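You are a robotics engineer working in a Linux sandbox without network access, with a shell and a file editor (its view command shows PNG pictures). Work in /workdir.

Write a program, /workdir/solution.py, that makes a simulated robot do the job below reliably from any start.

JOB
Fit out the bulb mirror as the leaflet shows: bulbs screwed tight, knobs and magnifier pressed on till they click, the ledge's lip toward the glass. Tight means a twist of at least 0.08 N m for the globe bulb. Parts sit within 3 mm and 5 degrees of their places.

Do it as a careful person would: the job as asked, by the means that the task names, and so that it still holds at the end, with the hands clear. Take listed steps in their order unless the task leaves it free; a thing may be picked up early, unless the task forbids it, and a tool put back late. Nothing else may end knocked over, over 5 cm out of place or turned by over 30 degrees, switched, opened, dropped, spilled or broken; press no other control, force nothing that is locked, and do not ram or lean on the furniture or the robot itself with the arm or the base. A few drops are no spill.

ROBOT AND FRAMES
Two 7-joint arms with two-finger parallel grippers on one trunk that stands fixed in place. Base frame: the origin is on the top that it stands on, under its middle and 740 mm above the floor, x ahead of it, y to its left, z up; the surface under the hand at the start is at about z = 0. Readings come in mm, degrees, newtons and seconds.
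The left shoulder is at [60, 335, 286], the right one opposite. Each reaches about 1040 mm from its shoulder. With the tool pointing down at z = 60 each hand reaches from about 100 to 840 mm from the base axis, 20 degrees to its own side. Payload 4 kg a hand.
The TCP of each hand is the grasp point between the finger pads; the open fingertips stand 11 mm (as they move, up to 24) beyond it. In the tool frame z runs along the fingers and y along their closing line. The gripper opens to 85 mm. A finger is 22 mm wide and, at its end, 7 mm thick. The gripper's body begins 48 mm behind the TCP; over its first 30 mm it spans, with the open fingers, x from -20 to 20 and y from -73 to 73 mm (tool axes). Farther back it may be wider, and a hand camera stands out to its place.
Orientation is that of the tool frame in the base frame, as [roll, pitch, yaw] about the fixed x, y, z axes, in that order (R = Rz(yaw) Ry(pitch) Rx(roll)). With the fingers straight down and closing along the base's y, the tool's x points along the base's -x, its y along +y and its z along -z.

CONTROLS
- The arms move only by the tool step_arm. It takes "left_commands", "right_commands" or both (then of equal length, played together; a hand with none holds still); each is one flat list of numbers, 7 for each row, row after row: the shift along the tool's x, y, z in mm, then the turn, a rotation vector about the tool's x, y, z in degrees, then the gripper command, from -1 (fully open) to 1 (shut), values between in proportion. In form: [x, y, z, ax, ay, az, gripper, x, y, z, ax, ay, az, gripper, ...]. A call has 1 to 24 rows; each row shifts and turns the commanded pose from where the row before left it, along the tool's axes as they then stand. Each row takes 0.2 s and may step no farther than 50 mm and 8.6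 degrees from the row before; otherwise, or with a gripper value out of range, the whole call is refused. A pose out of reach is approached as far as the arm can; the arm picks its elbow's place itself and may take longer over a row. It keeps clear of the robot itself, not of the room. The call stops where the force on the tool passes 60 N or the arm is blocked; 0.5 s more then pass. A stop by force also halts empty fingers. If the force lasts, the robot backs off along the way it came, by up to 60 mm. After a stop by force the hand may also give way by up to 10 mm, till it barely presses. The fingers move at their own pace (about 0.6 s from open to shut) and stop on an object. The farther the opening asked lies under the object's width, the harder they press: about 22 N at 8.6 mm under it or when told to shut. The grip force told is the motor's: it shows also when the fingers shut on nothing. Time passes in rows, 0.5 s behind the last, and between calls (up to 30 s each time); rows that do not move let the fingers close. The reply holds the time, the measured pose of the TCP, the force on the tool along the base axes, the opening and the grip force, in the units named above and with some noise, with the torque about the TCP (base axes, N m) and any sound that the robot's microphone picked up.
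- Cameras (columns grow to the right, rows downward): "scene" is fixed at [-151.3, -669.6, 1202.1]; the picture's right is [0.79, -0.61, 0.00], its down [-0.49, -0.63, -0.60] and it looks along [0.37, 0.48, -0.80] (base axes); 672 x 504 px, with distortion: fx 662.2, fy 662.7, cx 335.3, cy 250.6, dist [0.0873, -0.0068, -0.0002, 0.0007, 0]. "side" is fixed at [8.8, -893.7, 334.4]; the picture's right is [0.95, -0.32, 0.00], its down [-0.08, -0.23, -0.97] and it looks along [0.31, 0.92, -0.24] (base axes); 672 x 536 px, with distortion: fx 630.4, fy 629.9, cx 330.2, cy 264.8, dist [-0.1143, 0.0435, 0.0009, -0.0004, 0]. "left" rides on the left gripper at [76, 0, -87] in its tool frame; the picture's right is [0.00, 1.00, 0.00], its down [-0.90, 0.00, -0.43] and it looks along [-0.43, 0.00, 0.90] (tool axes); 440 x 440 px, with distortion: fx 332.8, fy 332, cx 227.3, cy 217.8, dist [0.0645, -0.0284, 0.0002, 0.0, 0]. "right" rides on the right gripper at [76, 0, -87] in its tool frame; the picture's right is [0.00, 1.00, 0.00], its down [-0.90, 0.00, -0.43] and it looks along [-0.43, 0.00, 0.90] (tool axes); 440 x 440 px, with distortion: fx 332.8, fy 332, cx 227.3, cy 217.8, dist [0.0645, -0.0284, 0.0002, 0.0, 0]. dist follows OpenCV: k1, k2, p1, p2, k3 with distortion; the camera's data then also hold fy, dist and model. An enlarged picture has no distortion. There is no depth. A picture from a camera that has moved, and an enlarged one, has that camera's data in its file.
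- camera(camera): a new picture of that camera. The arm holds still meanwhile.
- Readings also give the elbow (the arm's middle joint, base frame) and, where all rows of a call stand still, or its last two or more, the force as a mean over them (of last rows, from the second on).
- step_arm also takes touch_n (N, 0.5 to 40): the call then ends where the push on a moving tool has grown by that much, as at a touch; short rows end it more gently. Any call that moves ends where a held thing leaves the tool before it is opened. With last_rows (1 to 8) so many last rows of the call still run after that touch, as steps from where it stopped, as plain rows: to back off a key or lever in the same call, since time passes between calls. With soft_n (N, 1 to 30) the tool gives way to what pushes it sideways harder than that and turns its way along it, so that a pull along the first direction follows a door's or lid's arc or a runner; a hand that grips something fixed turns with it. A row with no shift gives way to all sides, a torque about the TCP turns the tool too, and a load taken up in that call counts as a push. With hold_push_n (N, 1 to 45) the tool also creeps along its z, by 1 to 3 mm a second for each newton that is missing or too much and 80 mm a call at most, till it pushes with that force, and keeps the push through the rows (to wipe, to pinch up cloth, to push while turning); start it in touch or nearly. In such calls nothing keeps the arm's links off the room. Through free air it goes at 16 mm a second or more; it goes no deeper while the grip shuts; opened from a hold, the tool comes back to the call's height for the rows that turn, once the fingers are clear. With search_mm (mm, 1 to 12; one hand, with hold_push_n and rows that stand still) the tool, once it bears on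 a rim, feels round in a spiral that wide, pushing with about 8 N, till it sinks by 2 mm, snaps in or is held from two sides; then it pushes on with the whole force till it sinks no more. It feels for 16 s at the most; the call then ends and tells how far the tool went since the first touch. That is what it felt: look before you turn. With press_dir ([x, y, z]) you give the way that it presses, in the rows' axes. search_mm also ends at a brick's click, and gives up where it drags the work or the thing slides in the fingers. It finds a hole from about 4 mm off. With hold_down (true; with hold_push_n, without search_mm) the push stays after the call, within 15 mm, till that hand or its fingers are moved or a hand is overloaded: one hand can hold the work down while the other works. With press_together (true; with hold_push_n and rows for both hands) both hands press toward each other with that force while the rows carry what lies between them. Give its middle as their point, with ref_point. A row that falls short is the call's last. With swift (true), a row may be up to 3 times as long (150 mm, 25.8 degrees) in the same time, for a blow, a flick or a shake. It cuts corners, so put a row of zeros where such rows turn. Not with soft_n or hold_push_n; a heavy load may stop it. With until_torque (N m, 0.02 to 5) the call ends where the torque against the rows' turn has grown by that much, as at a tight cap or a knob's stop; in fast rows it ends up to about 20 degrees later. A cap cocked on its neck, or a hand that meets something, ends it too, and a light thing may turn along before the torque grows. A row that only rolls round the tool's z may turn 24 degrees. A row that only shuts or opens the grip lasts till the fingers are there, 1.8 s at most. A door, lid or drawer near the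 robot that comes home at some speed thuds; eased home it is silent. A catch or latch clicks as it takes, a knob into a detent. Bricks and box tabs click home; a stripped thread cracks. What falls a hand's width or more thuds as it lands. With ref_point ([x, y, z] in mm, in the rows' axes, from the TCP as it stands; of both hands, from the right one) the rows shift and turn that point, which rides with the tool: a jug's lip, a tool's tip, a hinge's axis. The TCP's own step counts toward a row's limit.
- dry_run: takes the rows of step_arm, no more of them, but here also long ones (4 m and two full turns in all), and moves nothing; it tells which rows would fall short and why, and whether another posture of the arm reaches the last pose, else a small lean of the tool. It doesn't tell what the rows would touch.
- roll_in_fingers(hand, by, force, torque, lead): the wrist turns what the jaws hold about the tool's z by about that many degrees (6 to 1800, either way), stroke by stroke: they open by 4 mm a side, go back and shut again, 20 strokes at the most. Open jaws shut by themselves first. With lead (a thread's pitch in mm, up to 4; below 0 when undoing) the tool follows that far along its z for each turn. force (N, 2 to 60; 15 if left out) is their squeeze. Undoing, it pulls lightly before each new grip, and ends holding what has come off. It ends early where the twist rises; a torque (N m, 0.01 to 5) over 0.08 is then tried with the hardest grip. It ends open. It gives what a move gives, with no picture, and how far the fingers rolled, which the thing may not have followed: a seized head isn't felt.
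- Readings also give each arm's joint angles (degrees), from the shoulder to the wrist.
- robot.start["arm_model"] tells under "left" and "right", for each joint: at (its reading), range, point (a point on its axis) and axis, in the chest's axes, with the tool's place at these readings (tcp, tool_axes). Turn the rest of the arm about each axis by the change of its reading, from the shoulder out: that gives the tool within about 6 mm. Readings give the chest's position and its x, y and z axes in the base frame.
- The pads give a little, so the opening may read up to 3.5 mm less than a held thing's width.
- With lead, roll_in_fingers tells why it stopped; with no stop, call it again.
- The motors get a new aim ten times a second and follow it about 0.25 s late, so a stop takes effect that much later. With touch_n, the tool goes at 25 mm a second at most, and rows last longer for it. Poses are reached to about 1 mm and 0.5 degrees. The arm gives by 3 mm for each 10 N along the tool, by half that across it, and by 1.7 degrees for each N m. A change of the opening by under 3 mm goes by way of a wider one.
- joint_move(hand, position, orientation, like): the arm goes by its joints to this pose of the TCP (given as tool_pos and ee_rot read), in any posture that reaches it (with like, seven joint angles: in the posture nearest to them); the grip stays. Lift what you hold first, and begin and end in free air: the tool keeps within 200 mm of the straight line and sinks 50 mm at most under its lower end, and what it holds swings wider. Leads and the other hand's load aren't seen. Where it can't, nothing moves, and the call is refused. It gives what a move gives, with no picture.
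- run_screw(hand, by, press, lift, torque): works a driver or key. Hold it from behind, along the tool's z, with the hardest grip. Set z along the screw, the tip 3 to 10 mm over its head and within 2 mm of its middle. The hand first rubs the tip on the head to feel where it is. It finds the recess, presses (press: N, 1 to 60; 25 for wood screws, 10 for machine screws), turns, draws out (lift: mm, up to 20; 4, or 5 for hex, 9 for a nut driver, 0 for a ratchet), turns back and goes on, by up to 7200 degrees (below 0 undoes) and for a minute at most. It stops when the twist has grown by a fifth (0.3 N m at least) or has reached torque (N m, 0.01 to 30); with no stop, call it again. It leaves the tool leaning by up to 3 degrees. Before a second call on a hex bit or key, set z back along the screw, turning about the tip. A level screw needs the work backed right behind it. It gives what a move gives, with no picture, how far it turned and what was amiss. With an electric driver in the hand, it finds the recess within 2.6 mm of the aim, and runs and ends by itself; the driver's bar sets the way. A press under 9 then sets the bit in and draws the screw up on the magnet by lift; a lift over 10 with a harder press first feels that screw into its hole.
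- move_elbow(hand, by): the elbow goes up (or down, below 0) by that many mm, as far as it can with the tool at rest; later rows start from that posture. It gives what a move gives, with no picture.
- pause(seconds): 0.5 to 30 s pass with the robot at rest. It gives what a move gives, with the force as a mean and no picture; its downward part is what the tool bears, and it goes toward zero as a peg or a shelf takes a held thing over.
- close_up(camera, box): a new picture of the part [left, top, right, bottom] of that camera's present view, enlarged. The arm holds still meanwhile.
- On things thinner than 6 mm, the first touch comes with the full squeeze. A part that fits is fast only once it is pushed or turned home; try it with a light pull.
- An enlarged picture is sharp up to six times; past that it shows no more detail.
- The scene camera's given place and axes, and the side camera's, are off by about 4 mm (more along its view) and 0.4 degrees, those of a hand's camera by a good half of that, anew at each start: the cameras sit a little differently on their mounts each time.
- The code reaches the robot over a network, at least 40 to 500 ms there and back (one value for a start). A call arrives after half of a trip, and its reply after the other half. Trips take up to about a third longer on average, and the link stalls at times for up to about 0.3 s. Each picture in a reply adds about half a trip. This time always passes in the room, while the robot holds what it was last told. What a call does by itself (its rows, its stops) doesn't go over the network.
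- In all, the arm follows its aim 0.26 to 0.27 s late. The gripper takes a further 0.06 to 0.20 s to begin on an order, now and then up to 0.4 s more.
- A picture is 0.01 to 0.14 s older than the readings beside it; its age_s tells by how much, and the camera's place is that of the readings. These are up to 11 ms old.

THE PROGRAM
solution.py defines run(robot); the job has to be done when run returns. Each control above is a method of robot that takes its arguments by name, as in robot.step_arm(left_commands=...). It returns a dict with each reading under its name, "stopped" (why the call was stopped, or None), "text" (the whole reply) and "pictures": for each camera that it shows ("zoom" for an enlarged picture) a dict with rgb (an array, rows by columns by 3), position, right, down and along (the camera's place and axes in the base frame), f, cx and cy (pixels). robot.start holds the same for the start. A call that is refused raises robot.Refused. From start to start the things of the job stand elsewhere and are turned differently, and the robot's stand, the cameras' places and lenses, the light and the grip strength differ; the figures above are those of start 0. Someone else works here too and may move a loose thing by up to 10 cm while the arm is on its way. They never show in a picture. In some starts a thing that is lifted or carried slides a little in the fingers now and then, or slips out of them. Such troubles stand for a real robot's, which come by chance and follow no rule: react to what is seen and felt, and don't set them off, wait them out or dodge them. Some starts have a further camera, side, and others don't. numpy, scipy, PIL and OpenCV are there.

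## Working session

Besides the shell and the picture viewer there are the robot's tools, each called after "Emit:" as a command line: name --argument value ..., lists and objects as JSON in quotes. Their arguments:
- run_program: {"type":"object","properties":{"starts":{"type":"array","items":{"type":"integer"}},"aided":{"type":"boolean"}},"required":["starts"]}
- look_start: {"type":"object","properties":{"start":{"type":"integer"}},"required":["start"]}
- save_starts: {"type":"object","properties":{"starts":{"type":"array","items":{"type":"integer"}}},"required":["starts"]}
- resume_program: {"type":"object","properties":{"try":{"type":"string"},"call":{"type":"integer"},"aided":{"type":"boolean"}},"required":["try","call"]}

Start 0 reads:
time: 0.0
left_tool_pos: [435.6, 148.4, 318.7]
left_ee_rot: [180.0, 0.0, -180.0]
left_wrist_force: [0.2, 0.4, 0.0]
left_wrist_torque: [-0.02, -0.02, 0.0]
left_width: 85.4
left_finger_force: 0.0
left_joint angles: [-4.0, 19.8, -42.0, 85.6, 13.3, 79.7, 141.3]
left_elbow: [196.2, 348.1, 684.5]
right_tool_pos: [426.4, -171.9, 286.9]
right_ee_rot: [180.0, 0.0, 180.0]
right_wrist_force: [-0.5, 0.3, 0.6]
right_wrist_torque: [-0.02, 0.0, -0.01]
right_width: 85.5
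right_finger_force: 0.1
right_joint angles: [-10.7, 19.4, -46.0, 93.2, 14.4, 73.5, 142.2]
right_elbow: [191.9, -362.9, 682.6]
chest position: [0.0, -0.0, 285.8]
chest axes: [[1.0, 0.0, 0.0], [0.0, 1.0, 0.0], [0.0, 0.0, 1.0]]
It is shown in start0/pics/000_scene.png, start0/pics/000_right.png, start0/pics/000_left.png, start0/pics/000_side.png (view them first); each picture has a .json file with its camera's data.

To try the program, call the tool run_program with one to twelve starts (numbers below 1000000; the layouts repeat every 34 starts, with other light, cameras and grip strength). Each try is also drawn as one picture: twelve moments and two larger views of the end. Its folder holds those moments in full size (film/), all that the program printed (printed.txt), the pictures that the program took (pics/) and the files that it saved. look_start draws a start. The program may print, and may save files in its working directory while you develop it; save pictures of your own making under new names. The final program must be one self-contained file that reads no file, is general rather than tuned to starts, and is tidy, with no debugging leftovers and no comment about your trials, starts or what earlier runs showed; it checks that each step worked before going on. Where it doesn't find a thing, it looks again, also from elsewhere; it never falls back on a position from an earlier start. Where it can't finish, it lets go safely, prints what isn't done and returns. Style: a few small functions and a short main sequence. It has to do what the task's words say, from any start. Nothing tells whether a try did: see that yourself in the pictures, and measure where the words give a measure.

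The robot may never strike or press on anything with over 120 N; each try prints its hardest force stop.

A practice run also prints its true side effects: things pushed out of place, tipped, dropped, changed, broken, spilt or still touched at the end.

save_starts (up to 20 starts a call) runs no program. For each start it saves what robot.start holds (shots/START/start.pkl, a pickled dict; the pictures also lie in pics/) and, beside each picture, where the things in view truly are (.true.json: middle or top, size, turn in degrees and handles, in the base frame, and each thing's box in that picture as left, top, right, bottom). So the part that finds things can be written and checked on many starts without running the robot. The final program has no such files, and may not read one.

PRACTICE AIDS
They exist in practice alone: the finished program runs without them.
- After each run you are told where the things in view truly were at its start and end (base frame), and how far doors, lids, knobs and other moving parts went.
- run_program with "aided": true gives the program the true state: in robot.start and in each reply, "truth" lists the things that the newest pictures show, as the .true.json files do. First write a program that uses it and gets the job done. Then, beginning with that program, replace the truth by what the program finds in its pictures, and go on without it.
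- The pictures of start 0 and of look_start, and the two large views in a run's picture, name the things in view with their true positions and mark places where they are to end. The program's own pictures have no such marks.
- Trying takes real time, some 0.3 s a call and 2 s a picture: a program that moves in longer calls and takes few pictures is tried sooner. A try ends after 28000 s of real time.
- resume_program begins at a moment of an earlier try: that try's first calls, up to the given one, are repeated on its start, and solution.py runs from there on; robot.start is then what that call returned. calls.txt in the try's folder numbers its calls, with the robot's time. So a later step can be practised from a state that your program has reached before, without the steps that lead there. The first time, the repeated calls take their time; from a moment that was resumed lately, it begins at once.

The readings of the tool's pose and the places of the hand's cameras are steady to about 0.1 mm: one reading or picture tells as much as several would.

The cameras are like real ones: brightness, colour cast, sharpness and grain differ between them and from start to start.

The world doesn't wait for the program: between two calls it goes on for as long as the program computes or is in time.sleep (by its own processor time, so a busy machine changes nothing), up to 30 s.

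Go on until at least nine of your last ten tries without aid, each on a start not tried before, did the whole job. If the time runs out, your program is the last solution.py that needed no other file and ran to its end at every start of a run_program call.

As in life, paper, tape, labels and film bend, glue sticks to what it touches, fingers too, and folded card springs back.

```bash
cd /workdir; ls -laR . | head -50; cat start0/pics/*.json; nproc; free -g; python3 -c "import cv2, scipy, numpy, sys; print(cv2.__version__, scipy.__version__, numpy.__version__, sys.version)"; pip list 2>/dev/null
```

```text
.:
total 16
drwxr-xr-x  4 agent agent 4096 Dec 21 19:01 .
drwxr-xr-x 22 root  root  4096 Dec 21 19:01 ..
drwxr-xr-x  2 agent agent 4096 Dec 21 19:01 pics
drwxr-xr-x  3 agent agent 4096 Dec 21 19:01 start0

./pics:
total 8
drwxr-xr-x 2 agent agent 4096 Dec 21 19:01 .
drwxr-xr-x 4 agent agent 4096 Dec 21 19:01 ..

./start0:
total 12
drwxr-xr-x 3 agent agent 4096 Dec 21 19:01 .
drwxr-xr-x 4 agent agent 4096 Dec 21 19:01 ..
drwxr-xr-x 2 agent agent 4096 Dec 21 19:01 pics

./start0/pics:
total 1384
drwxr-xr-x 2 agent agent   4096 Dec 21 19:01 .
drwxr-xr-x 3 agent agent   4096 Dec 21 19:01 ..
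-rw-r--r-- 1 agent agent    267 Jan  1  1970 000_left.json
-rw-r--r-- 1 agent agent 230343 Jan  1  1970 000_left.png
-rw-r--r-- 1 agent agent    269 Jan  1  1970 000_right.json
-rw-r--r-- 1 agent agent 231379 Jan  1  1970 000_right.png
-rw-r--r-- 1 agent agent    277 Jan  1  1970 000_scene.json
-rw-r--r-- 1 agent agent 462820 Jan  1  1970 000_scene.png
-rw-r--r-- 1 agent agent    271 Jan  1  1970 000_side.json
-rw-r--r-- 1 agent agent 460151 Jan  1  1970 000_side.png
{"position": [359.0, 147.8, 405.3], "right": [-0.0004, 1.0, -0.0005], "down": [0.9021, 0.0005, 0.4315], "along": [0.4315, -0.0003, -0.9021], "f": 332.8, "cx": 227.3, "cy": 217.8, "fy": 332.0, "dist": [0.0645, -0.0284, 0.0002, 0.0, 0], "model": "radial", "age_s": 0.1}{"position": [350.5, -172.7, 374.4], "right": [-0.0005, 1.0, -0.0001], "down": [0.9021, 0.0005, 0.4316], "along": [0.4316, 0.0001, -0.9021], "f": 332.8, "cx": 227.3, "cy": 217.8, "fy": 332.0, "dist": [0.0645, -0.0284, 0.0002, 0.0, 0], "model": "radial", "age_s": 0.103}{"position": [-151.3, -669.6, 1202.1], "right": [0.7898, -0.6134, 0.0], "down": [-0.4896, -0.6305, -0.6023], "along": [0.3694, 0.4757, -0.7983], "f": 662.2, "cx": 335.3, "cy": 250.6, "fy": 662.7, "dist": [0.0873, -0.0068, -0.0002, 0.0007, 0], "model": "radial", "age_s": 0.093}{"position": [8.8, -893.7, 334.4], "right": [0.9486, -0.3163, 0.0], "down": [-0.0759, -0.2277, -0.9708], "along": [0.3071, 0.9209, -0.24], "f": 630.4, "cx": 330.2, "cy": 264.8, "fy": 629.9, "dist": [-0.1143, 0.0435, 0.0009, -0.0004, 0], "model": "radial", "age_s": 0.106}2
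               total        used        free      shared  buff/cache   available
Mem:               3           0           3           0           0           3
Swap:              0           0           0
4.12.0 1.16.1 2.3.5 3.13.15 (main, Aug  5 2026, 12:25:43) [GCC 15.3.0]
```

View /workdir/start0/pics/000_scene.png

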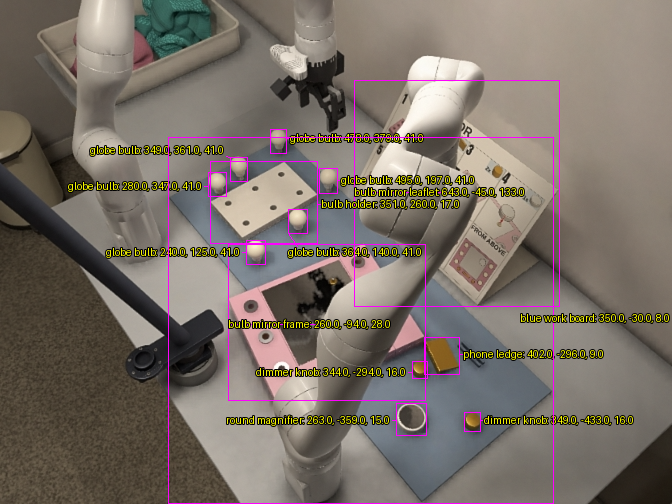

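View /workdir/start0/pics/000_right.png

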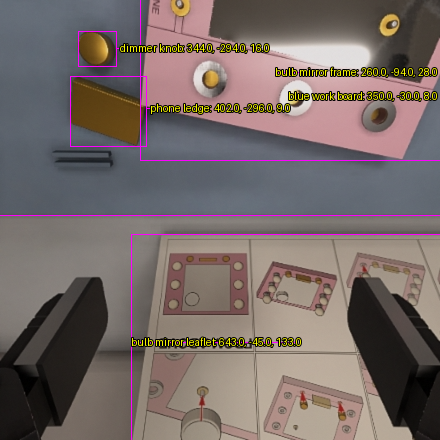

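View /workdir/start0/pics/000_left.png

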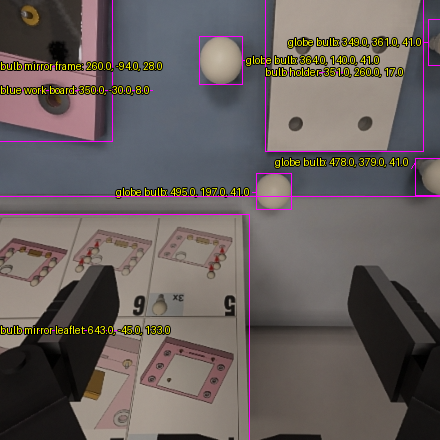

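View /workdir/start0/pics/000_side.png

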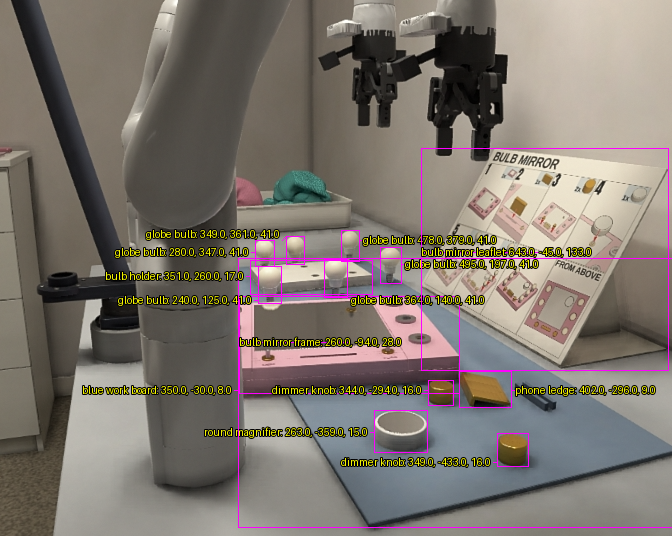

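Emit:
save_starts --starts '[0,1,2,3,4,5,6,7,8,9,10,11,12,13,14,15,16,17,18,19]'

```text
shots/0: start.pkl, pics/000_scene.true.json, pics/000_right.true.json, pics/000_left.true.json, pics/000_side.true.json
shots/1: start.pkl, pics/000_scene.true.json, pics/000_right.true.json, pics/000_left.true.json, pics/000_side.true.json
shots/2: start.pkl, pics/000_scene.true.json, pics/000_right.true.json, pics/000_left.true.json, pics/000_side.true.json
shots/3: start.pkl, pics/000_scene.true.json, pics/000_right.true.json, pics/000_left.true.json, pics/000_side.true.json
shots/4: start.pkl, pics/000_scene.true.json, pics/000_right.true.json, pics/000_left.true.json, pics/000_side.true.json
shots/5: start.pkl, pics/000_scene.true.json, pics/000_right.true.json, pics/000_left.true.json, pics/000_side.true.json
shots/6: start.pkl, pics/000_scene.true.json, pics/000_right.true.json, pics/000_left.true.json, pics/000_side.true.json
shots/7: start.pkl, pics/000_scene.true.json, pics/000_right.true.json, pics/000_left.true.json, pics/000_side.true.json
shots/8: start.pkl, pics/000_scene.true.json, pics/000_right.true.json, pics/000_left.true.json, pics/000_side.true.json
shots/9: start.pkl, pics/000_scene.true.json, pics/000_right.true.json, pics/000_left.true.json, pics/000_side.true.json
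shots/10: start.pkl, pics/000_scene.true.json, pics/000_right.true.json, pics/000_left.true.json, pics/000_side.true.json
shots/11: start.pkl, pics/000_scene.true.json, pics/000_right.true.json, pics/000_left.true.json, pics/000_side.true.json
shots/12: start.pkl, pics/000_scene.true.json, pics/000_right.true.json, pics/000_left.true.json, pics/000_side.true.json
shots/13: start.pkl, pics/000_scene.true.json, pics/000_right.true.json, pics/000_left.true.json, pics/000_side.true.json
shots/14: start.pkl, pics/000_scene.true.json, pics/000_right.true.json, pics/000_left.true.json, pics/000_side.true.json
shots/15: start.pkl, pics/000_scene.true.json, pics/000_right.true.json, pics/000_left.true.json, pics/000_side.true.json
shots/16: start.pkl, pics/000_scene.true.json, pics/000_right.true.json, pics/000_left.true.json, pics/000_side.true.json
shots/17: start.pkl, pics/000_scene.true.json, pics/000_right.true.json, pics/000_left.true.json, pics/000_side.true.json
shots/18: start.pkl, pics/000_scene.true.json, pics/000_right.true.json, pics/000_left.true.json, pics/000_side.true.json
shots/19: start.pkl, pics/000_scene.true.json, pics/000_right.true.json, pics/000_left.true.json, pics/000_side.true.json
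```

```bash
cd /workdir; ls shots/0 shots/0/pics; cat shots/0/pics/000_scene.true.json; python3 -c "
import pickle
d=pickle.load(open('shots/0/start.pkl','rb'))
for k,v in d.items():
    if k=='pictures':
        for c,p in v.items(): print(c,{a:(b if a!='rgb' else b.shape) for a,b in p.items()})
    else: print(k,repr(v))
"
```

```text
shots/0:
pics
start.pkl

shots/0/pics:
000_left.json
000_left.png
000_left.true.json
000_right.json
000_right.png
000_right.true.json
000_scene.json
000_scene.png
000_scene.true.json
000_side.json
000_side.png
000_side.true.json
{"time_s": 0.0, "things": [{"name": "bulb mirror frame", "centre": [260.0, -94.0, 28.0], "size": [320.0, 260.0, 46.0], "yaw": -12.0, "tilt": 1, "foot_top_z": [3.0, 53.0], "box": [228, 244, 425, 400]}, {"name": "phone ledge", "centre": [402.0, -296.0, 9.0], "size": [70.0, 14.0, 46.0], "yaw": 71.0, "tilt": 78, "foot_top_z": [-3.0, 20.0], "box": [424, 337, 459, 374]}, {"name": "globe bulb", "centre": [349.0, 361.0, 41.0], "size": [39.0, 39.0, 70.0], "yaw": -129.0, "tilt": 0, "foot_top_z": [6.0, 77.0], "box": [230, 157, 247, 181]}, {"name": "globe bulb", "centre": [364.0, 140.0, 41.0], "size": [39.0, 39.0, 70.0], "yaw": 34.0, "tilt": 0, "foot_top_z": [6.0, 77.0], "box": [288, 209, 307, 233]}, {"name": "globe bulb", "centre": [240.0, 125.0, 41.0], "size": [39.0, 39.0, 70.0], "yaw": -134.0, "tilt": 0, "foot_top_z": [6.0, 77.0], "box": [246, 240, 265, 264]}, {"name": "globe bulb", "centre": [478.0, 379.0, 41.0], "size": [39.0, 39.0, 70.0], "yaw": -36.0, "tilt": 0, "foot_top_z": [6.0, 77.0], "box": [270, 129, 286, 153]}, {"name": "globe bulb", "centre": [280.0, 347.0, 41.0], "size": [39.0, 39.0, 70.0], "yaw": -169.0, "tilt": 0, "foot_top_z": [6.0, 77.0], "box": [208, 172, 226, 196]}, {"name": "globe bulb", "centre": [495.0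, 197.0, 41.0], "size": [39.0, 39.0, 70.0], "yaw": -168.0, "tilt": 0, "foot_top_z": [6.0, 77.0], "box": [319, 168, 337, 193]}, {"name": "dimmer knob", "centre": [344.0, -294.0, 16.0], "size": [28.0, 28.0, 20.0], "yaw": -110.0, "tilt": 0, "foot_top_z": [6.0, 26.0], "box": [412, 361, 427, 378]}, {"name": "dimmer knob", "centre": [349.0, -433.0, 16.0], "size": [28.0, 28.0, 20.0], "yaw": -90.0, "tilt": 0, "foot_top_z": [6.0, 26.0], "box": [464, 412, 480, 431]}, {"name": "round magnifier", "centre": [263.0, -359.0, 15.0], "size": [54.0, 54.0, 18.0], "yaw": -34.0, "tilt": 0, "foot_top_z": [6.0, 24.0], "box": [396, 403, 426, 435]}, {"name": "bulb mirror leaflet", "centre": [643.0, -45.0, 133.0], "size": [420.0, 193.0, 265.0], "yaw": -90.0, "tilt": 0, "foot_top_z": [0.0, 265.0], "box": [354, 80, 559, 306]}, {"name": "blue work board", "centre": [350.0, -30.0, 8.0], "size": [900.0, 340.0, 15.0], "yaw": -90.0, "tilt": 0, "foot_top_z": [0.0, 16.0], "box": [168, 137, 553, 503]}, {"name": "bulb holder", "centre": [351.0, 260.0, 17.0], "size": [136.0, 212.0, 21.0], "yaw": -90.0, "tilt": 0, "foot_top_z": [6.0, 27.0], "box": [210, 161, 317, 243]}]}stopped None
text 'time: 0.0\nleft_tool_pos: [435.6, 148.4, 318.7]\nleft_ee_rot: [180.0, 0.0, -180.0]\nleft_wrist_force: [0.2, 0.4, 0.0]\nleft_wrist_torque: [-0.02, -0.02, 0.0]\nleft_width: 85.4\nleft_finger_force: 0.0\nleft_joint angles: [-4.0, 19.8, -42.0, 85.6, 13.3, 79.7, 141.3]\nleft_elbow: [196.2, 348.1, 684.5]\nright_tool_pos: [426.4, -171.9, 286.9]\nright_ee_rot: [180.0, 0.0, 180.0]\nright_wrist_force: [-0.5, 0.3, 0.6]\nright_wrist_torque: [-0.02, 0.0, -0.01]\nright_width: 85.5\nright_finger_force: 0.1\nright_joint angles: [-10.7, 19.4, -46.0, 93.2, 14.4, 73.5, 142.2]\nright_elbow: [191.9, -362.9, 682.6]\nchest position: [0.0, -0.0, 285.8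]\nchest axes: [[1.0, 0.0, 0.0], [0.0, 1.0, 0.0], [0.0, 0.0, 1.0]]'
time 0.0
left_tool_pos [435.6, 148.4, 318.7]
left_ee_rot [180.0, 0.0, -180.0]
left_wrist_force [0.2, 0.4, 0.0]
left_wrist_torque [-0.02, -0.02, 0.0]
left_width 85.4
left_finger_force 0.0
left_joint angles [-4.0, 19.8, -42.0, 85.6, 13.3, 79.7, 141.3]
left_elbow [196.2, 348.1, 684.5]
right_tool_pos [426.4, -171.9, 286.9]
right_ee_rot [180.0, 0.0, 180.0]
right_wrist_force [-0.5, 0.3, 0.6]
right_wrist_torque [-0.02, 0.0, -0.01]
right_width 85.5
right_finger_force 0.1
right_joint angles [-10.7, 19.4, -46.0, 93.2, 14.4, 73.5, 142.2]
right_elbow [191.9, -362.9, 682.6]
chest position [0.0, -0.0, 285.8]
chest axes [[1.0, 0.0, 0.0], [0.0, 1.0, 0.0], [0.0, 0.0, 1.0]]
scene {'position': array([-151.3, -669.6, 1202.1]), 'right': array([ 0.7898, -0.6134,  0.    ]), 'down': array([-0.4896, -0.6305, -0.6023]), 'along': array([ 0.3694,  0.4757, -0.7983]), 'f': 662.2, 'cx': 335.3, 'cy': 250.6, 'fy': 662.7, 'dist': array([ 0.0873, -0.0068, -0.0002,  0.0007,  0.    ]), 'model': 'radial', 'age_s': 0.093, 'rgb': (504, 672, 3)}
right {'position': array([ 350.5, -172.7,  374.4]), 'right': array([-5.e-04,  1.e+00, -1.e-04]), 'down': array([9.021e-01, 5.000e-04, 4.316e-01]), 'along': array([ 4.316e-01,  1.000e-04, -9.021e-01]), 'f': 332.8, 'cx': 227.3, 'cy': 217.8, 'fy': 332.0, 'dist': array([ 0.0645, -0.0284,  0.0002,  0.    ,  0.    ]), 'model': 'radial', 'age_s': 0.103, 'rgb': (440, 440, 3)}
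left {'position': array([359. , 147.8, 405.3]), 'right': array([-4.e-04,  1.e+00, -5.e-04]), 'down': array([9.021e-01, 5.000e-04, 4.315e-01]), 'along': array([ 4.315e-01, -3.000e-04, -9.021e-01]), 'f': 332.8, 'cx': 227.3, 'cy': 217.8, 'fy': 332.0, 'dist': array([ 0.0645, -0.0284,  0.0002,  0.    ,  0.    ]), 'model': 'radial', 'age_s': 0.1, 'rgb': (440, 440, 3)}
side {'position': array([   8.8, -893.7,  334.4]), 'right': array([ 0.9486, -0.3163,  0.    ]), 'down': array([-0.0759, -0.2277, -0.9708]), 'along': array([ 0.3071,  0.9209, -0.24  ]), 'f': 630.4, 'cx': 330.2, 'cy': 264.8, 'fy': 629.9, 'dist': array([-0.1143,  0.0435,  0.0009, -0.0004,  0.    ]), 'model': 'radial', 'age_s': 0.106, 'rgb': (536, 672, 3)}
arm_model {'left': {'at': [-4.0, 19.8, -41.96, 85.63, 13.3, 79.66, 141.34], 'range': [[-175.0, 175.0], [-126.0, 126.0], [-175.0, 175.0], [2.0, 145.0], [-175.0, 175.0], [-117.0, 117.0], [-175.0, 175.0]], 'point': [[60.0, 330.0, -128.3], [59.6, 335.4, 0.0], [130.3, 346.7, 198.0], [197.7, 346.7, 397.4], [354.1, 213.6, 361.4], [435.4, 148.3, 342.4], [435.3, 148.2, 174.9]], 'axis': [[0.0, 0.0, -1.0], [-0.0698, 0.9976, 0.0], [0.3379, 0.0237, 0.9409], [0.5756, 0.7857, -0.2265], [0.7682, -0.6145, -0.1795], [0.6247, 0.7809, -0.0001], [-0.0001, -0.0001, -1.0]], 'slides': [False, False, False, False, False, False, False], 'tcp': [435.3, 148.2, 32.9], 'tool_axes': [[-1.0, 0.0, 0.0001], [0.0, 1.0, -0.0001], [-0.0001, -0.0001, -1.0]]}, 'right': {'at': [-10.7, 19.4, -45.99, 93.25, 14.42, 73.48, 142.21], 'range': [[-175.0, 175.0], [-126.0, 126.0], [-175.0, 175.0], [2.0, 145.0], [-175.0, 175.0], [-117.0, 117.0], [-175.0, 175.0]], 'point': [[60.0, -330.0, -128.3], [59.0, -335.3, 0.0], [126.5, -354.5, 198.5], [191.7, -362.4, 398.4], [346.2, -234.7, 340.8], [426.4, -172.4, 310.7], [426.4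, -172.2, 143.3]], 'axis': [[0.0, 0.0, 1.0], [0.1857, 0.9826, 0.0], [-0.3264, 0.0617, -0.9432], [-0.5375, 0.8087, 0.2389], [-0.7578, -0.5875, 0.2839], [-0.6127, 0.7903, 0.0001], [-0.0003, -0.0003, 1.0]], 'slides': [False, False, False, False, False, False, False], 'tcp': [426.4, -172.1, 1.2], 'tool_axes': [[-1.0, 0.0001, -0.0003], [0.0001, 1.0, 0.0003], [0.0003, 0.0003, -1.0]]}}
```

Emit:
save_starts --starts '[20,21,22,23,24,25,26,27,28,29,30,31,32,33]'

```text
shots/20: start.pkl, pics/000_scene.true.json, pics/000_right.true.json, pics/000_left.true.json, pics/000_side.true.json
shots/21: start.pkl, pics/000_scene.true.json, pics/000_right.true.json, pics/000_left.true.json, pics/000_side.true.json
shots/22: start.pkl, pics/000_scene.true.json, pics/000_right.true.json, pics/000_left.true.json, pics/000_side.true.json
shots/23: start.pkl, pics/000_scene.true.json, pics/000_right.true.json, pics/000_left.true.json, pics/000_side.true.json
shots/24: start.pkl, pics/000_scene.true.json, pics/000_right.true.json, pics/000_left.true.json, pics/000_side.true.json
shots/25: start.pkl, pics/000_scene.true.json, pics/000_right.true.json, pics/000_left.true.json, pics/000_side.true.json
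shots/26: start.pkl, pics/000_scene.true.json, pics/000_right.true.json, pics/000_left.true.json, pics/000_side.true.json
shots/27: start.pkl, pics/000_scene.true.json, pics/000_right.true.json, pics/000_left.true.json, pics/000_side.true.json
shots/28: start.pkl, pics/000_scene.true.json, pics/000_right.true.json, pics/000_left.true.json, pics/000_side.true.json
shots/29: start.pkl, pics/000_scene.true.json, pics/000_right.true.json, pics/000_left.true.json, pics/000_side.true.json
shots/30: start.pkl, pics/000_scene.true.json, pics/000_right.true.json, pics/000_left.true.json, pics/000_side.true.json
shots/31: start.pkl, pics/000_scene.true.json, pics/000_right.true.json, pics/000_left.true.json, pics/000_side.true.json
shots/32: start.pkl, pics/000_scene.true.json, pics/000_right.true.json, pics/000_left.true.json, pics/000_side.true.json
shots/33: start.pkl, pics/000_scene.true.json, pics/000_right.true.json, pics/000_left.true.json, pics/000_side.true.json
```

```bash
cd /workdir; mkdir -p tools v; cat > tools/mont.py <<'E'
import sys, cv2, numpy as np
def mont(ims, cols, out, w=None):
    ims=[cv2.imread(i) if isinstance(i,str) else i for i in ims]
    if w: ims=[cv2.resize(i,(w,int(i.shape[0]*w/i.shape[1])),interpolation=cv2.INTER_AREA if w<i.shape[1] else cv2.INTER_CUBIC) for i in ims]
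    H=max(i.shape[0] for i in ims); W=max(i.shape[1] for i in ims)
    rows=(len(ims)+cols-1)//cols
    M=np.zeros((rows*H,cols*W,3),np.uint8)
    for k,i in enumerate(ims):
        M[k//cols*H:k//cols*H+i.shape[0],k%cols*W:k%cols*W+i.shape[1]]=i
    cv2.imwrite(out,M)
if __name__=='__main__':
    mont(sys.argv[4:],int(sys.argv[2]),sys.argv[1],int(sys.argv[3]))
E
python3 tools/mont.py v/a.png 3 560 $(for i in 0 1 2 3 4 5 6 7 8; do echo shots/$i/pics/000_scene.png; done)
python3 - <<'E'
import json,pickle,glob
for s in range(34):
    T={}
    for f in glob.glob(f'/workdir/shots/{s}/pics/*.true.json'):
        for t in json.load(open(f))['things']:
            T[(t['name'],tuple(t['centre']))]=t
    d=pickle.load(open(f'/workdir/shots/{s}/start.pkl','rb'))
    print(s,list(d['pictures']),d['left_tool_pos'],d['right_tool_pos'],d['chest position'])
    o=''
    for k,t in sorted(T.items()):
        n=t['name'].split()[-1]
        c=[int(x) for x in t['centre']]
        if n in('bulb','knob','magnifier'): o+=f" {n[0]}{c}"+(f"T{t['tilt']}" if t['tilt'] else '')
        else: o+=f" {n}{c}y{t['yaw']:.0f}t{t['tilt']}"
    print('   ',o.replace(', ',','))
E
```

```text
0 ['scene', 'right', 'left', 'side'] [435.6, 148.4, 318.7] [426.4, -171.9, 286.9] [0.0, -0.0, 285.8]
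     board[350,-30,8]y-90t0 holder[351,260,17]y-90t0 frame[260,-94,28]y-12t1 leaflet[643,-45,133]y-90t0 k[344,-294,16] k[349,-433,16] b[240,125,41] b[280,347,41] b[349,361,41] b[364,140,41] b[478,379,41] b[495,197,41] ledge[402,-296,9]y71t78 m[263,-359,15]
1 ['scene', 'right', 'left', 'side'] [489.8, 481.5, 314.1] [376.1, -8.2, 324.9] [-0.2, 0.0, 285.7]
     board[313,55,8]y-90t0 holder[313,345,17]y-90t0 frame[308,55,29]y-90t0 leaflet[593,55,133]y-90t0 k[150,-342,16] k[196,-156,16] b[132,25,19]T66 b[134,265,35] b[154,370,41] b[265,247,31]T51 b[334,446,41] b[454,432,41] ledge[272,-139,13]y-5t90 m[404,-305,15]
2 ['scene', 'right', 'left', 'side'] [425.0, 473.4, 282.2] [374.3, -36.7, 354.9] [-0.0, 0.1, 285.7]
     board[363,55,8]y-90t0 holder[363,345,17]y-90t0 frame[285,39,28]y87t1 leaflet[650,40,133]y-90t0 k[375,-342,16] k[487,-12,16] b[178,246,35] b[222,362,41] b[334,462,41] b[396,248,41] b[496,451,41] b[512,377,41] ledge[488,-164,13]y-29t90 m[240,-302,15]
3 ['scene', 'right', 'left', 'side'] [422.5, 181.3, 333.9] [477.2, -260.4, 277.7] [0.0, 0.1, 286.0]
     board[363,-45,8]y-90t0 holder[363,245,17]y-90t0 frame[279,-71,29]y26t0 leaflet[643,-45,133]y-90t0 k[362,-316,16] k[542,-287,14]T17 b[211,194,41] b[244,264,41] b[322,159,41] b[408,381,41] b[414,166,41] b[516,222,41] ledge[208,-448,13]y109t90 m[409,-407,15]
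4 ['scene', 'right', 'left', 'side'] [448.8, 100.4, 322.8] [495.4, -224.2, 296.9] [-0.1, -0.0, 285.6]Traceback (most recent call last):
  File "<stdin>", line 14, in <module>
KeyError: 'yaw'
```

View /workdir/v/a.png

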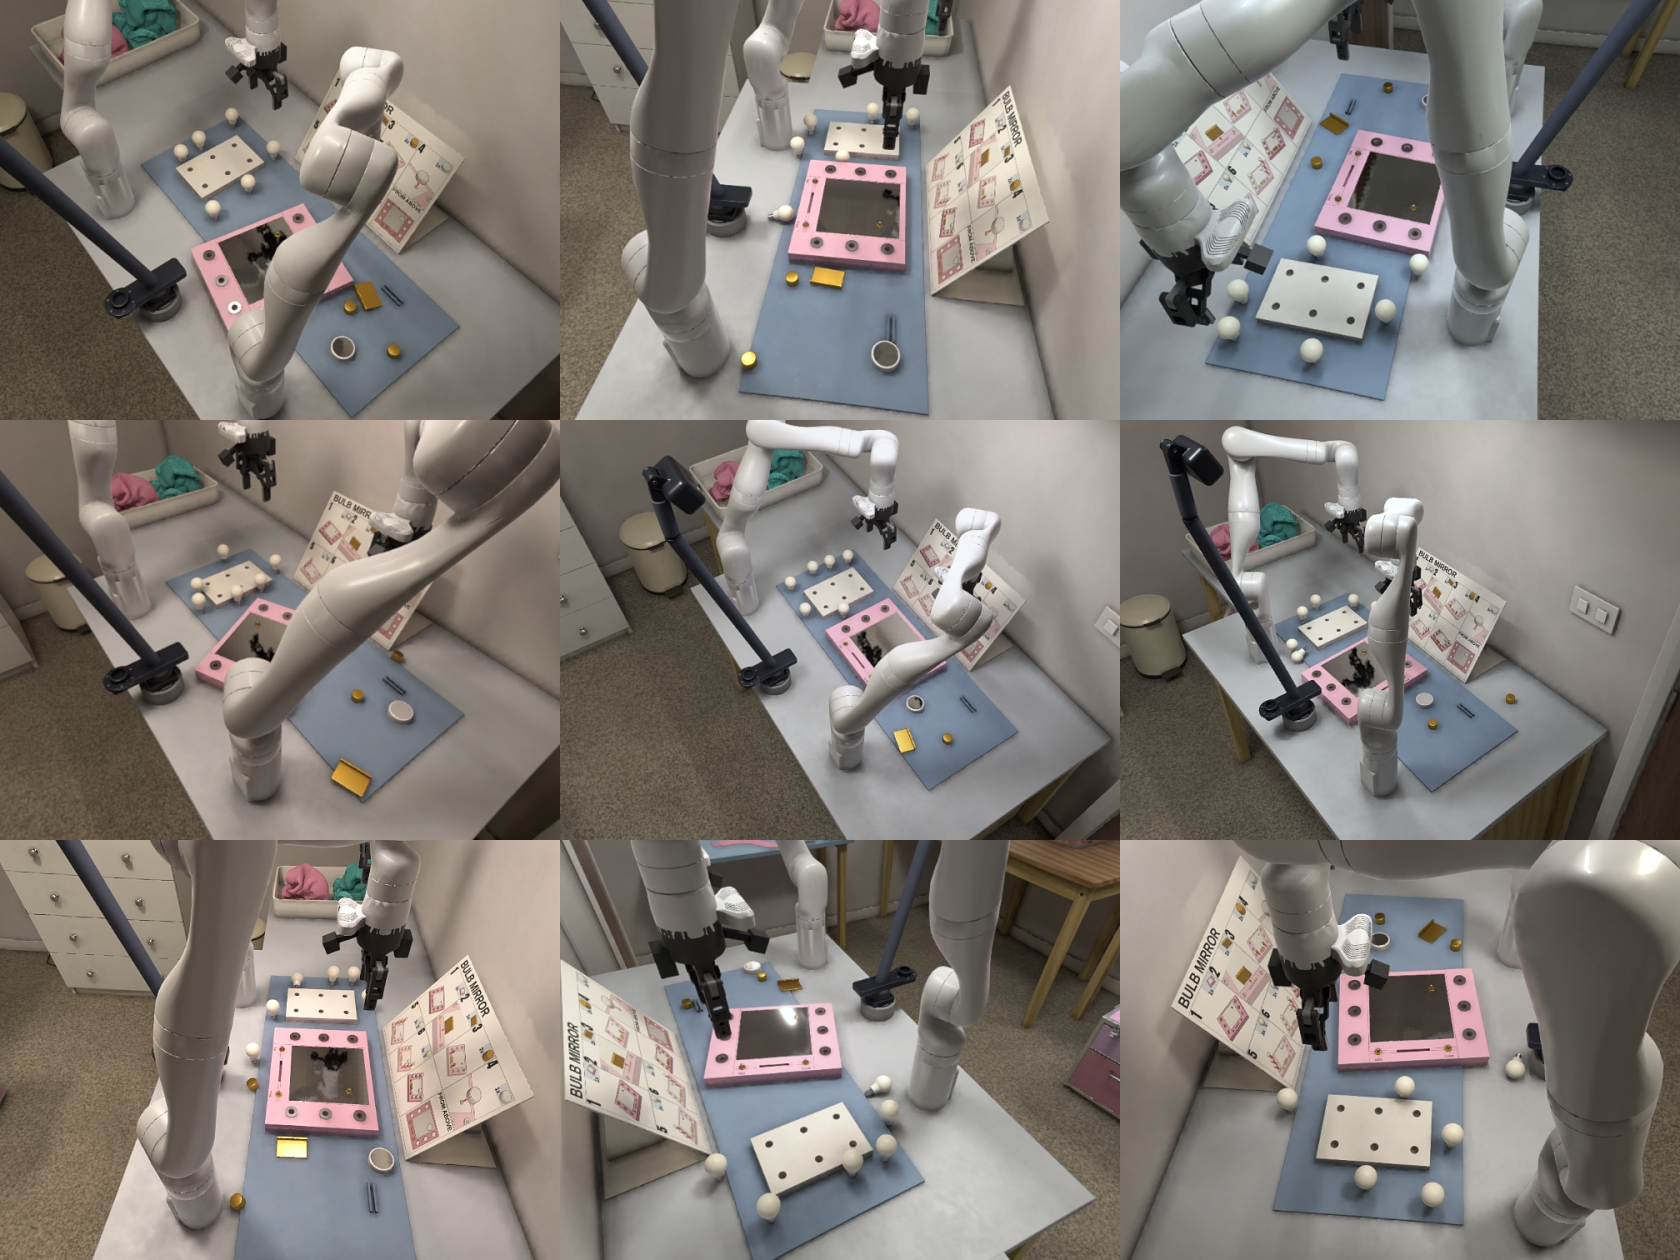

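```bash
cd /workdir; cat > tools/lay.py <<'E'
import json,pickle,glob,sys
def truth(s):
    T={}
    for f in glob.glob(f'/workdir/shots/{s}/pics/*.true.json'):
        for t in json.load(open(f))['things']:
            T[(t['name'],tuple(t.get('centre',t.get('top',[0]))))]=t
    return [t for k,t in sorted(T.items())]
if __name__=='__main__':
  for s in range(34):
    d=pickle.load(open(f'/workdir/shots/{s}/start.pkl','rb'))
    o=f"{s} {'S' if 'side' in d['pictures'] else '-'} "
    for t in truth(s):
        n=t['name'].split()[-1]
        if 'centre' not in t: o+=' '+n+'?'; continue
        c=[int(x) for x in t['centre']]
        if n in('bulb','knob','magnifier'): o+=f" {n[0]}{c}"+(f"T{t.get('tilt')}" if t.get('tilt') else '')
        elif n in ('frame','ledge','holder','leaflet','board'): o+=f" {n[:3]}{c}y{t.get('yaw',999):.0f}"+(f"T{t.get('tilt')}" if t.get('tilt') else '')
        else: o+=' '+n
    print(o.replace(', ',','))
E
python3 tools/lay.py
```

```text
0 S  boa[350,-30,8]y-90 hol[351,260,17]y-90 fra[260,-94,28]y-12T1 lea[643,-45,133]y-90 k[344,-294,16] k[349,-433,16] b[240,125,41] b[280,347,41] b[349,361,41] b[364,140,41] b[478,379,41] b[495,197,41] led[402,-296,9]y71T78 m[263,-359,15]
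1 S  boa[313,55,8]y-90 hol[313,345,17]y-90 fra[308,55,29]y-90 lea[593,55,133]y-90 k[150,-342,16] k[196,-156,16] b[132,25,19]T66 b[134,265,35] b[154,370,41] b[265,247,31]T51 b[334,446,41] b[454,432,41] led[272,-139,13]y-5T90 m[404,-305,15]
2 S  boa[363,55,8]y-90 hol[363,345,17]y-90 fra[285,39,28]y87T1 lea[650,40,133]y-90 k[375,-342,16] k[487,-12,16] b[178,246,35] b[222,362,41] b[334,462,41] b[396,248,41] b[496,451,41] b[512,377,41] led[488,-164,13]y-29T90 m[240,-302,15]
3 S  boa[363,-45,8]y-90 hol[363,245,17]y-90 fra[279,-71,29]y26 lea[643,-45,133]y-90 k[362,-316,16] k[542,-287,14]T17 b[211,194,41] b[244,264,41] b[322,159,41] b[408,381,41] b[414,166,41] b[516,222,41] led[208,-448,13]y109T90 m[409,-407,15]
4 S  boa[363,-95,8]y-90 hol[363,195,17]y-90 fra[358,-95,29]y-90 lea[643,-95,133]y-90 k[196,-189,16] k[333,-454,16] button b[212,169,41] b[228,300,41] b[323,100,41] b[333,322,41] b[400,314,41] b[470,299,41] led[224,-388,13]y73T90 m[322,-311,15]
5 S  boa[313,5,8]y-90 hol[313,295,17]y-90 fra[255,17,28]y2 lea[593,5,133]y-90 k[294,-277,16] k[556,-346,10] b[132,266,35] b[144,235,25]T112 b[251,397,41] b[327,429,41] b[440,344,41] b[479,255,41] led[140,-211,12]y-122T98 m[337,-189,15]
6 S  boa[313,5,8]y-90 hol[313,295,17]y-90 fra[308,5,29]y-90 lea[593,5,133]y-90 k[133,-23,14]T17 k[137,-325,14]T21 b[126,63,35] b[167,237,41] b[234,399,21]T74 b[352,416,41] b[417,416,41] b[454,304,41] led[243,-196,13]y-179T90 m[440,-215,15]
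7 S  boa[363,55,8]y-90 hol[363,345,17]y-90 fra[320,16,29]y160 lea[643,55,133]y-90 k[250,-298,16] k[489,-257,16] b[158,267,16]T73 b[185,357,35] b[240,431,41] b[315,431,41] b[483,442,41] b[544,320,35] led[184,-225,12]y-4T91 m[260,-363,15]
8 S  boa[363,-95,8]y-90 hol[363,195,17]y-90 fra[317,-89,29]y-172 lea[643,-95,133]y-90 button k[214,-343,16] k[421,-431,16] button b[81,18,16]T73 b[218,209,41] b[251,323,41] b[314,114,41] b[369,302,41] b[543,155,35] led[276,-395,13]y58T90 m[413,-341,15]
9 S  boa[363,-45,8]y-90 hol[363,245,17]y-90 fra[249,-66,28]y-16T1 lea[643,-45,133]y-90 k[492,-262,16] k[592,-368,10] button b[201,200,41] b[212,137,22]T73 b[228,280,41] b[369,343,41] b[480,156,41] b[505,256,41] led[315,-309,13]y-131T90 m[368,-403,15]
10 S  boa[363,105,8]y-90 hol[363,395,17]y-90 fra[358,105,29]y-90 lea[650,129,133]y-89 k[227,-143,16] k[512,-211,16] b[83,452,15]T74 b[179,258,35] b[228,421,41] b[418,489,41] b[466,309,41] b[495,513,41] led[344,-296,13]y-105T90 m[222,-262,15]
11 S  boa[313,55,8]y-90 hol[313,345,17]y-90 fra[300,7,29]y8 lea[593,55,133]y-90 button k[176,-250,16] k[451,-294,16] button b[164,266,41] b[178,463,41] b[282,218,41] b[324,466,41] b[432,295,41] b[451,444,41] led[336,-337,13]y82T90 m[270,-329,15]
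12 S  boa[363,-45,8]y-90 hol[363,245,17]y-90 fra[358,-45,29]y-90 lea[643,-45,133]y-90 k[166,-365,10] k[196,-14,16] b[179,208,35] b[241,270,41] b[245,362,41] b[315,382,41] b[488,357,22]T73 b[518,275,41] led[178,-242,11]y71T83 m[515,-337,15]
13 S  boa[363,5,8]y-90 hol[363,295,17]y-90 fra[358,5,29]y-90 lea[643,5,133]y-90 k[197,-152,16] k[385,-365,16] button b[178,271,35] b[264,427,41] b[425,203,41] b[434,423,41] b[533,271,29]T123 b[540,229,19]T66 led[413,-211,13]y-54T90 m[541,-343,14]T10
14 S  boa[331,-38,8]y-91 hol[337,252,17]y-91 fra[236,-9,28]y174T1 lea[636,-38,133]y-93 k[333,-406,16] k[452,-399,16] button b[185,200,41] b[192,281,41] b[198,352,41] b[321,357,41] b[458,196,41] b[473,282,41] led[215,-349,13]y55T90 m[137,-212,12]T8
15 S  boa[360,-40,8]y-90 hol[362,250,17]y-90 fra[324,-1,29]y-15 lea[650,-73,133]y-89 k[455,-283,16] k[607,-406,10] b[201,290,41] b[276,385,41] b[286,288,45] b[386,380,41] b[438,211,45] b[529,258,41] led[294,-421,13]y-2T90 m[353,-287,15]
16 S  boa[363,-45,8]y-90 hol[363,245,17]y-90 fra[299,-12,28]y-174T1 lea[643,-45,133]y-90 k[157,-197,10] k[164,-399,10] b[198,252,41] b[221,347,41] b[423,359,41] b[481,276,41] b[494,362,41] b[531,213,41] led[519,-371,13]y-95T90 m[263,-371,15]
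17 S  boa[363,-95,8]y-90 hol[363,195,17]y-90 fra[358,-95,29]y-90 lea[650,-79,133]y-89 k[187,-76,14]T23 k[215,-412,16] button b[178,-25,35] b[182,71,35] b[239,218,41] b[308,294,41] b[397,301,41] b[545,203,35] led[247,-487,13]y-10T90 m[400,-487,15]
18 S  boa[363,-45,8]y-90 hol[363,245,17]y-90 fra[358,-45,29]y-90 lea[645,-39,133]y-89 k[171,-91,10] k[410,-314,16] b[173,86,35] b[195,289,41] b[229,181,41] b[272,346,41] b[365,354,41] b[485,342,41] led[334,-406,13]y146T90 m[438,-440,15]
19 S  boa[363,-45,8]y-90 hol[363,245,17]y-90 fra[381,-45,29]y-94 lea[643,-45,133]y-90 button k[282,-469,16] k[429,-244,16] button b[183,31,35] b[200,270,41] b[276,350,21]T74 b[349,346,41] b[478,373,41] b[503,177,41] led[338,-316,13]y-46T90 m[206,-373,15]
20 S  boa[363,-45,8]y-90 hol[363,245,17]y-90 fra[279,-49,29]y69 lea[643,-45,133]y-90 k[179,-280,13]T14 k[182,-333,13]T15 b[182,227,35] b[205,317,41] b[245,207,41] b[377,366,41] b[506,4,41] b[511,226,41] led[376,-463,13]y74T90 m[648,-320,9]
21 S  boa[363,-45,8]y-90 hol[363,245,17]y-90 fra[358,-45,29]y-90 lea[650,-69,133]y-89 k[182,-190,13]T15 k[449,-236,16] b[183,133,35] b[207,221,41] b[317,346,41] b[343,157,41] b[465,374,41] b[516,297,41] led[211,-407,13]y164T90 m[206,-344,15]
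22 S  boa[313,5,8]y-90 hol[313,295,17]y-90 fra[322,-12,29]y88 lea[596,-3,133]y-90 button k[181,-290,16] k[241,-393,16] b[187,317,41] b[326,204,41] b[351,412,41] b[458,399,41] b[467,315,41] b[494,278,18]T81 led[503,-274,11]y118T96 m[336,-353,15]
23 S  boa[363,-45,8]y-90 hol[363,245,17]y-90 fra[292,-53,28]y180T1 lea[645,-20,133]y-90 button k[206,-372,16] k[514,-284,16] button b[178,173,35] b[247,149,41] b[303,344,41] b[438,382,41] b[495,65,41] b[503,180,41] led[427,-445,13]y138T90 m[388,-312,15]
24 S  boa[361,31,8]y-90 hol[361,321,17]y-90 fra[356,31,29]y-90 lea[651,51,133]y-90 button k[187,-314,15]T24 k[450,-369,16] button b[150,78,16]T73 b[193,274,41] b[212,350,41] b[234,436,41] b[285,283,45] b[485,370,41] led[559,-267,10]y-44T86 m[332,-324,15]
25 S  boa[363,105,8]y-90 hol[363,395,17]y-90 fra[292,88,29]y-94 lea[643,105,133]y-90 k[308,-255,16] k[517,-61,16] b[199,379,41] b[199,465,41] b[369,476,41] b[450,488,41] b[475,308,41] b[489,228,41] led[198,-189,13]y89T90 m[451,-281,15]
26 S  boa[363,5,8]y-90 hol[363,295,17]y-90 fra[250,-24,28]y166T1 lea[647,-9,133]y-90 k[235,-328,16] k[524,-318,16] b[202,356,41] b[298,433,41] b[350,183,41] b[429,401,21]T74 b[498,69,41] b[522,369,41] led[218,-238,13]y-70T90 m[490,-176,15]
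27 S  boa[363,55,8]y-90 hol[363,345,17]y-90 fra[358,55,29]y-90 lea[645,59,133]y-90 k[133,-260,10] k[305,-148,16] button b[113,84,16]T73 b[180,128,35] b[268,461,41] b[420,256,41] b[511,350,41] b[515,434,41] led[209,-190,13]y-86T90 m[276,-343,15]
28 S  boa[363,-45,8]y-90 hol[363,245,17]y-90 fra[358,-45,29]y-90 lea[643,-45,133]y-90 k[147,-333,10] k[430,-436,16] button b[200,163,41] b[211,229,41] b[275,153,41] b[311,347,41] b[383,350,41] b[500,213,41] led[272,-475,13]y95T90 m[285,-306,15]
29 S  boa[363,-45,8]y-90 hol[363,245,17]y-90 fra[316,-52,29]y161 lea[650,-44,133]y-90 button k[295,-440,16] k[360,-441,16] button b[141,251,16]T73 b[177,171,35] b[225,192,22]T73 b[309,343,41] b[501,190,41] b[569,306,15]T74 led[187,-286,12]y23T87 m[509,-405,15]
30 S  boa[313,5,8]y-90 hol[313,295,17]y-90 fra[283,-45,29]y99 lea[593,18,133]y-90 k[277,-338,16] k[330,-385,16] b[136,260,35] b[171,383,41] b[208,208,41] b[315,415,41] b[381,390,41] b[491,309,35] led[259,-411,13]y60T90 m[362,-310,15]
31 S  boa[363,-95,8]y-90 hol[363,195,17]y-90 fra[358,-95,29]y-90 lea[643,-95,133]y-90 k[199,-292,16] k[529,-470,16] b[224,246,41] b[287,233,45] b[317,322,41] b[363,233,45] b[436,305,41] b[506,251,41] led[450,-493,13]y-112T90 m[350,-474,15]
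32 S  boa[363,-45,8]y-90 hol[363,245,17]y-90 fra[355,-17,29]y89 lea[643,-45,133]y-90 k[178,-112,10] k[312,-449,16] b[213,279,41] b[295,325,41] b[363,207,45] b[407,371,41] b[498,202,41] b[498,281,41] led[513,-336,13]y151T90 m[194,-333,15]
33 S  boa[363,55,8]y-90 hol[363,345,17]y-90 fra[379,72,29]y85 lea[643,55,133]y-90 k[183,-44,14]T17 k[488,-321,16] b[183,176,20]T66 b[199,252,41] b[228,335,41] b[299,477,41] b[367,469,41] b[543,357,35] led[509,-208,13]y-50T90 m[267,-315,15]
```

```bash
cd /workdir; mkdir -p dev; cat > dev/base.py <<'E'
import numpy as np, cv2, pickle, json
from scipy.spatial.transform import Rotation as Rot
np.set_printoptions(precision=2, suppress=True, linewidth=160)
def down(yaw=0., lean=0.):
    """tool down; yaw about base z from the start attitude; lean>0 tips the fingers forward"""
    return Rot.from_euler('z',yaw,degrees=True).as_matrix()@Rot.from_euler('y',-lean,degrees=True).as_matrix()@np.diag([-1.,1,-1])
class Arm:
    def __init__(s,robot,side,sh):
        s.r=robot; s.side=side; s.sh=sh; s.g=-1.
    def __getitem__(s,k): return s.sh['last'][s.side+'_'+k]
    @property
    def p(s): return np.array(s['tool_pos'],float)
    @property
    def R(s): return Rot.from_euler('xyz',s['ee_rot'],degrees=True).as_matrix()
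    def note(s,rep,tag=''):
        s.sh['last']=rep
        extra=[l for l in rep['text'].split('\n') if not l.startswith(('left_','right_','chest','time'))]
        print(f"[{rep['time']:.1f}] {s.side} {tag} p={s['tool_pos']} r={s['ee_rot']} F={s['wrist_force']} T={s['wrist_torque']} w={s['width']} gf={s['finger_force']} stop={rep['stopped']} {extra} pics={list(rep.get('pictures',{}))}")
        return rep
    def rows(s,rows,tag='',**kw):
        rows=np.array(rows,float).reshape(-1,7); s.g=rows[-1,6]
        return s.note(s.r.step_arm(**{s.side+'_commands':[float(x) for x in rows.ravel()]},**kw),tag)
    def plan(s,p,R=None,step=45,turn=8,g=None,p0=None,R0=None):
        p0=s.p if p0 is None else p0; R0=s.R if R0 is None else R0
        R=R0 if R is None else R; g=s.g if g is None else g
        d=np.array(p,float)-p0; rv=Rot.from_matrix(R0.T@R).as_rotvec(degrees=True)
        n=max(1,int(np.ceil(max(np.linalg.norm(d)/step,np.linalg.norm(rv)/turn))))
        out=[]
        for i in range(n):
            Ri=R0@Rot.from_rotvec(rv*i/n,degrees=True).as_matrix()
            out.append([*(Ri.T@d/n),*(rv/n),g])
        return out
    def go(s,p,R=None,step=45,turn=8,g=None,tag='go',**kw):
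        rows=s.plan(p,R,step,turn,g)
        for i in range(0,len(rows),24):
            rep=s.rows(rows[i:i+24],tag,**kw)
            if rep['stopped']: break
        return rep
    def grip(s,g,n=1): return s.rows([[0,0,0,0,0,0,g]]*n,'grip')
    def width(s,w): return s.grip(1-2*w/85.)
def arms(robot):
    sh={'last':robot.start}
    return Arm(robot,'left',sh),Arm(robot,'right',sh)
def things(rep,name): return [t for t in rep.get('truth',[]) if name in t['name']]
E
cat > dev/e1.py <<'E'
def run(robot):
    L,R=arms(robot)
    print(robot.start.keys()); print(robot.start.get('truth'))
    r=robot.close_up(camera='side',box=[420,140,672,380]); print(r['text'], {k:(v if k!='rgb' else v.shape) for k,v in r['pictures']['zoom'].items()})
    L.go([350,300,330])
    R.go([430,-45,260],down(0,45))
    r=robot.camera(camera='right'); print(r['text'])
    for b in ([0,0,440,440],[0,0,220,220],[220,0,440,220],[110,0,330,220],[110,150,330,370]):
        r=robot.close_up(camera='right',box=b); print({k:(v if k!='rgb' else v.shape) for k,v in r['pictures']['zoom'].items()})
    R.go([260,-94,260],down(-12,-25))
    r=robot.camera(camera='right')
    r=robot.close_up(camera='right',box=[0,0,440,440])
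E
cat dev/base.py dev/e1.py > solution.py
```

```text
(no output)
```

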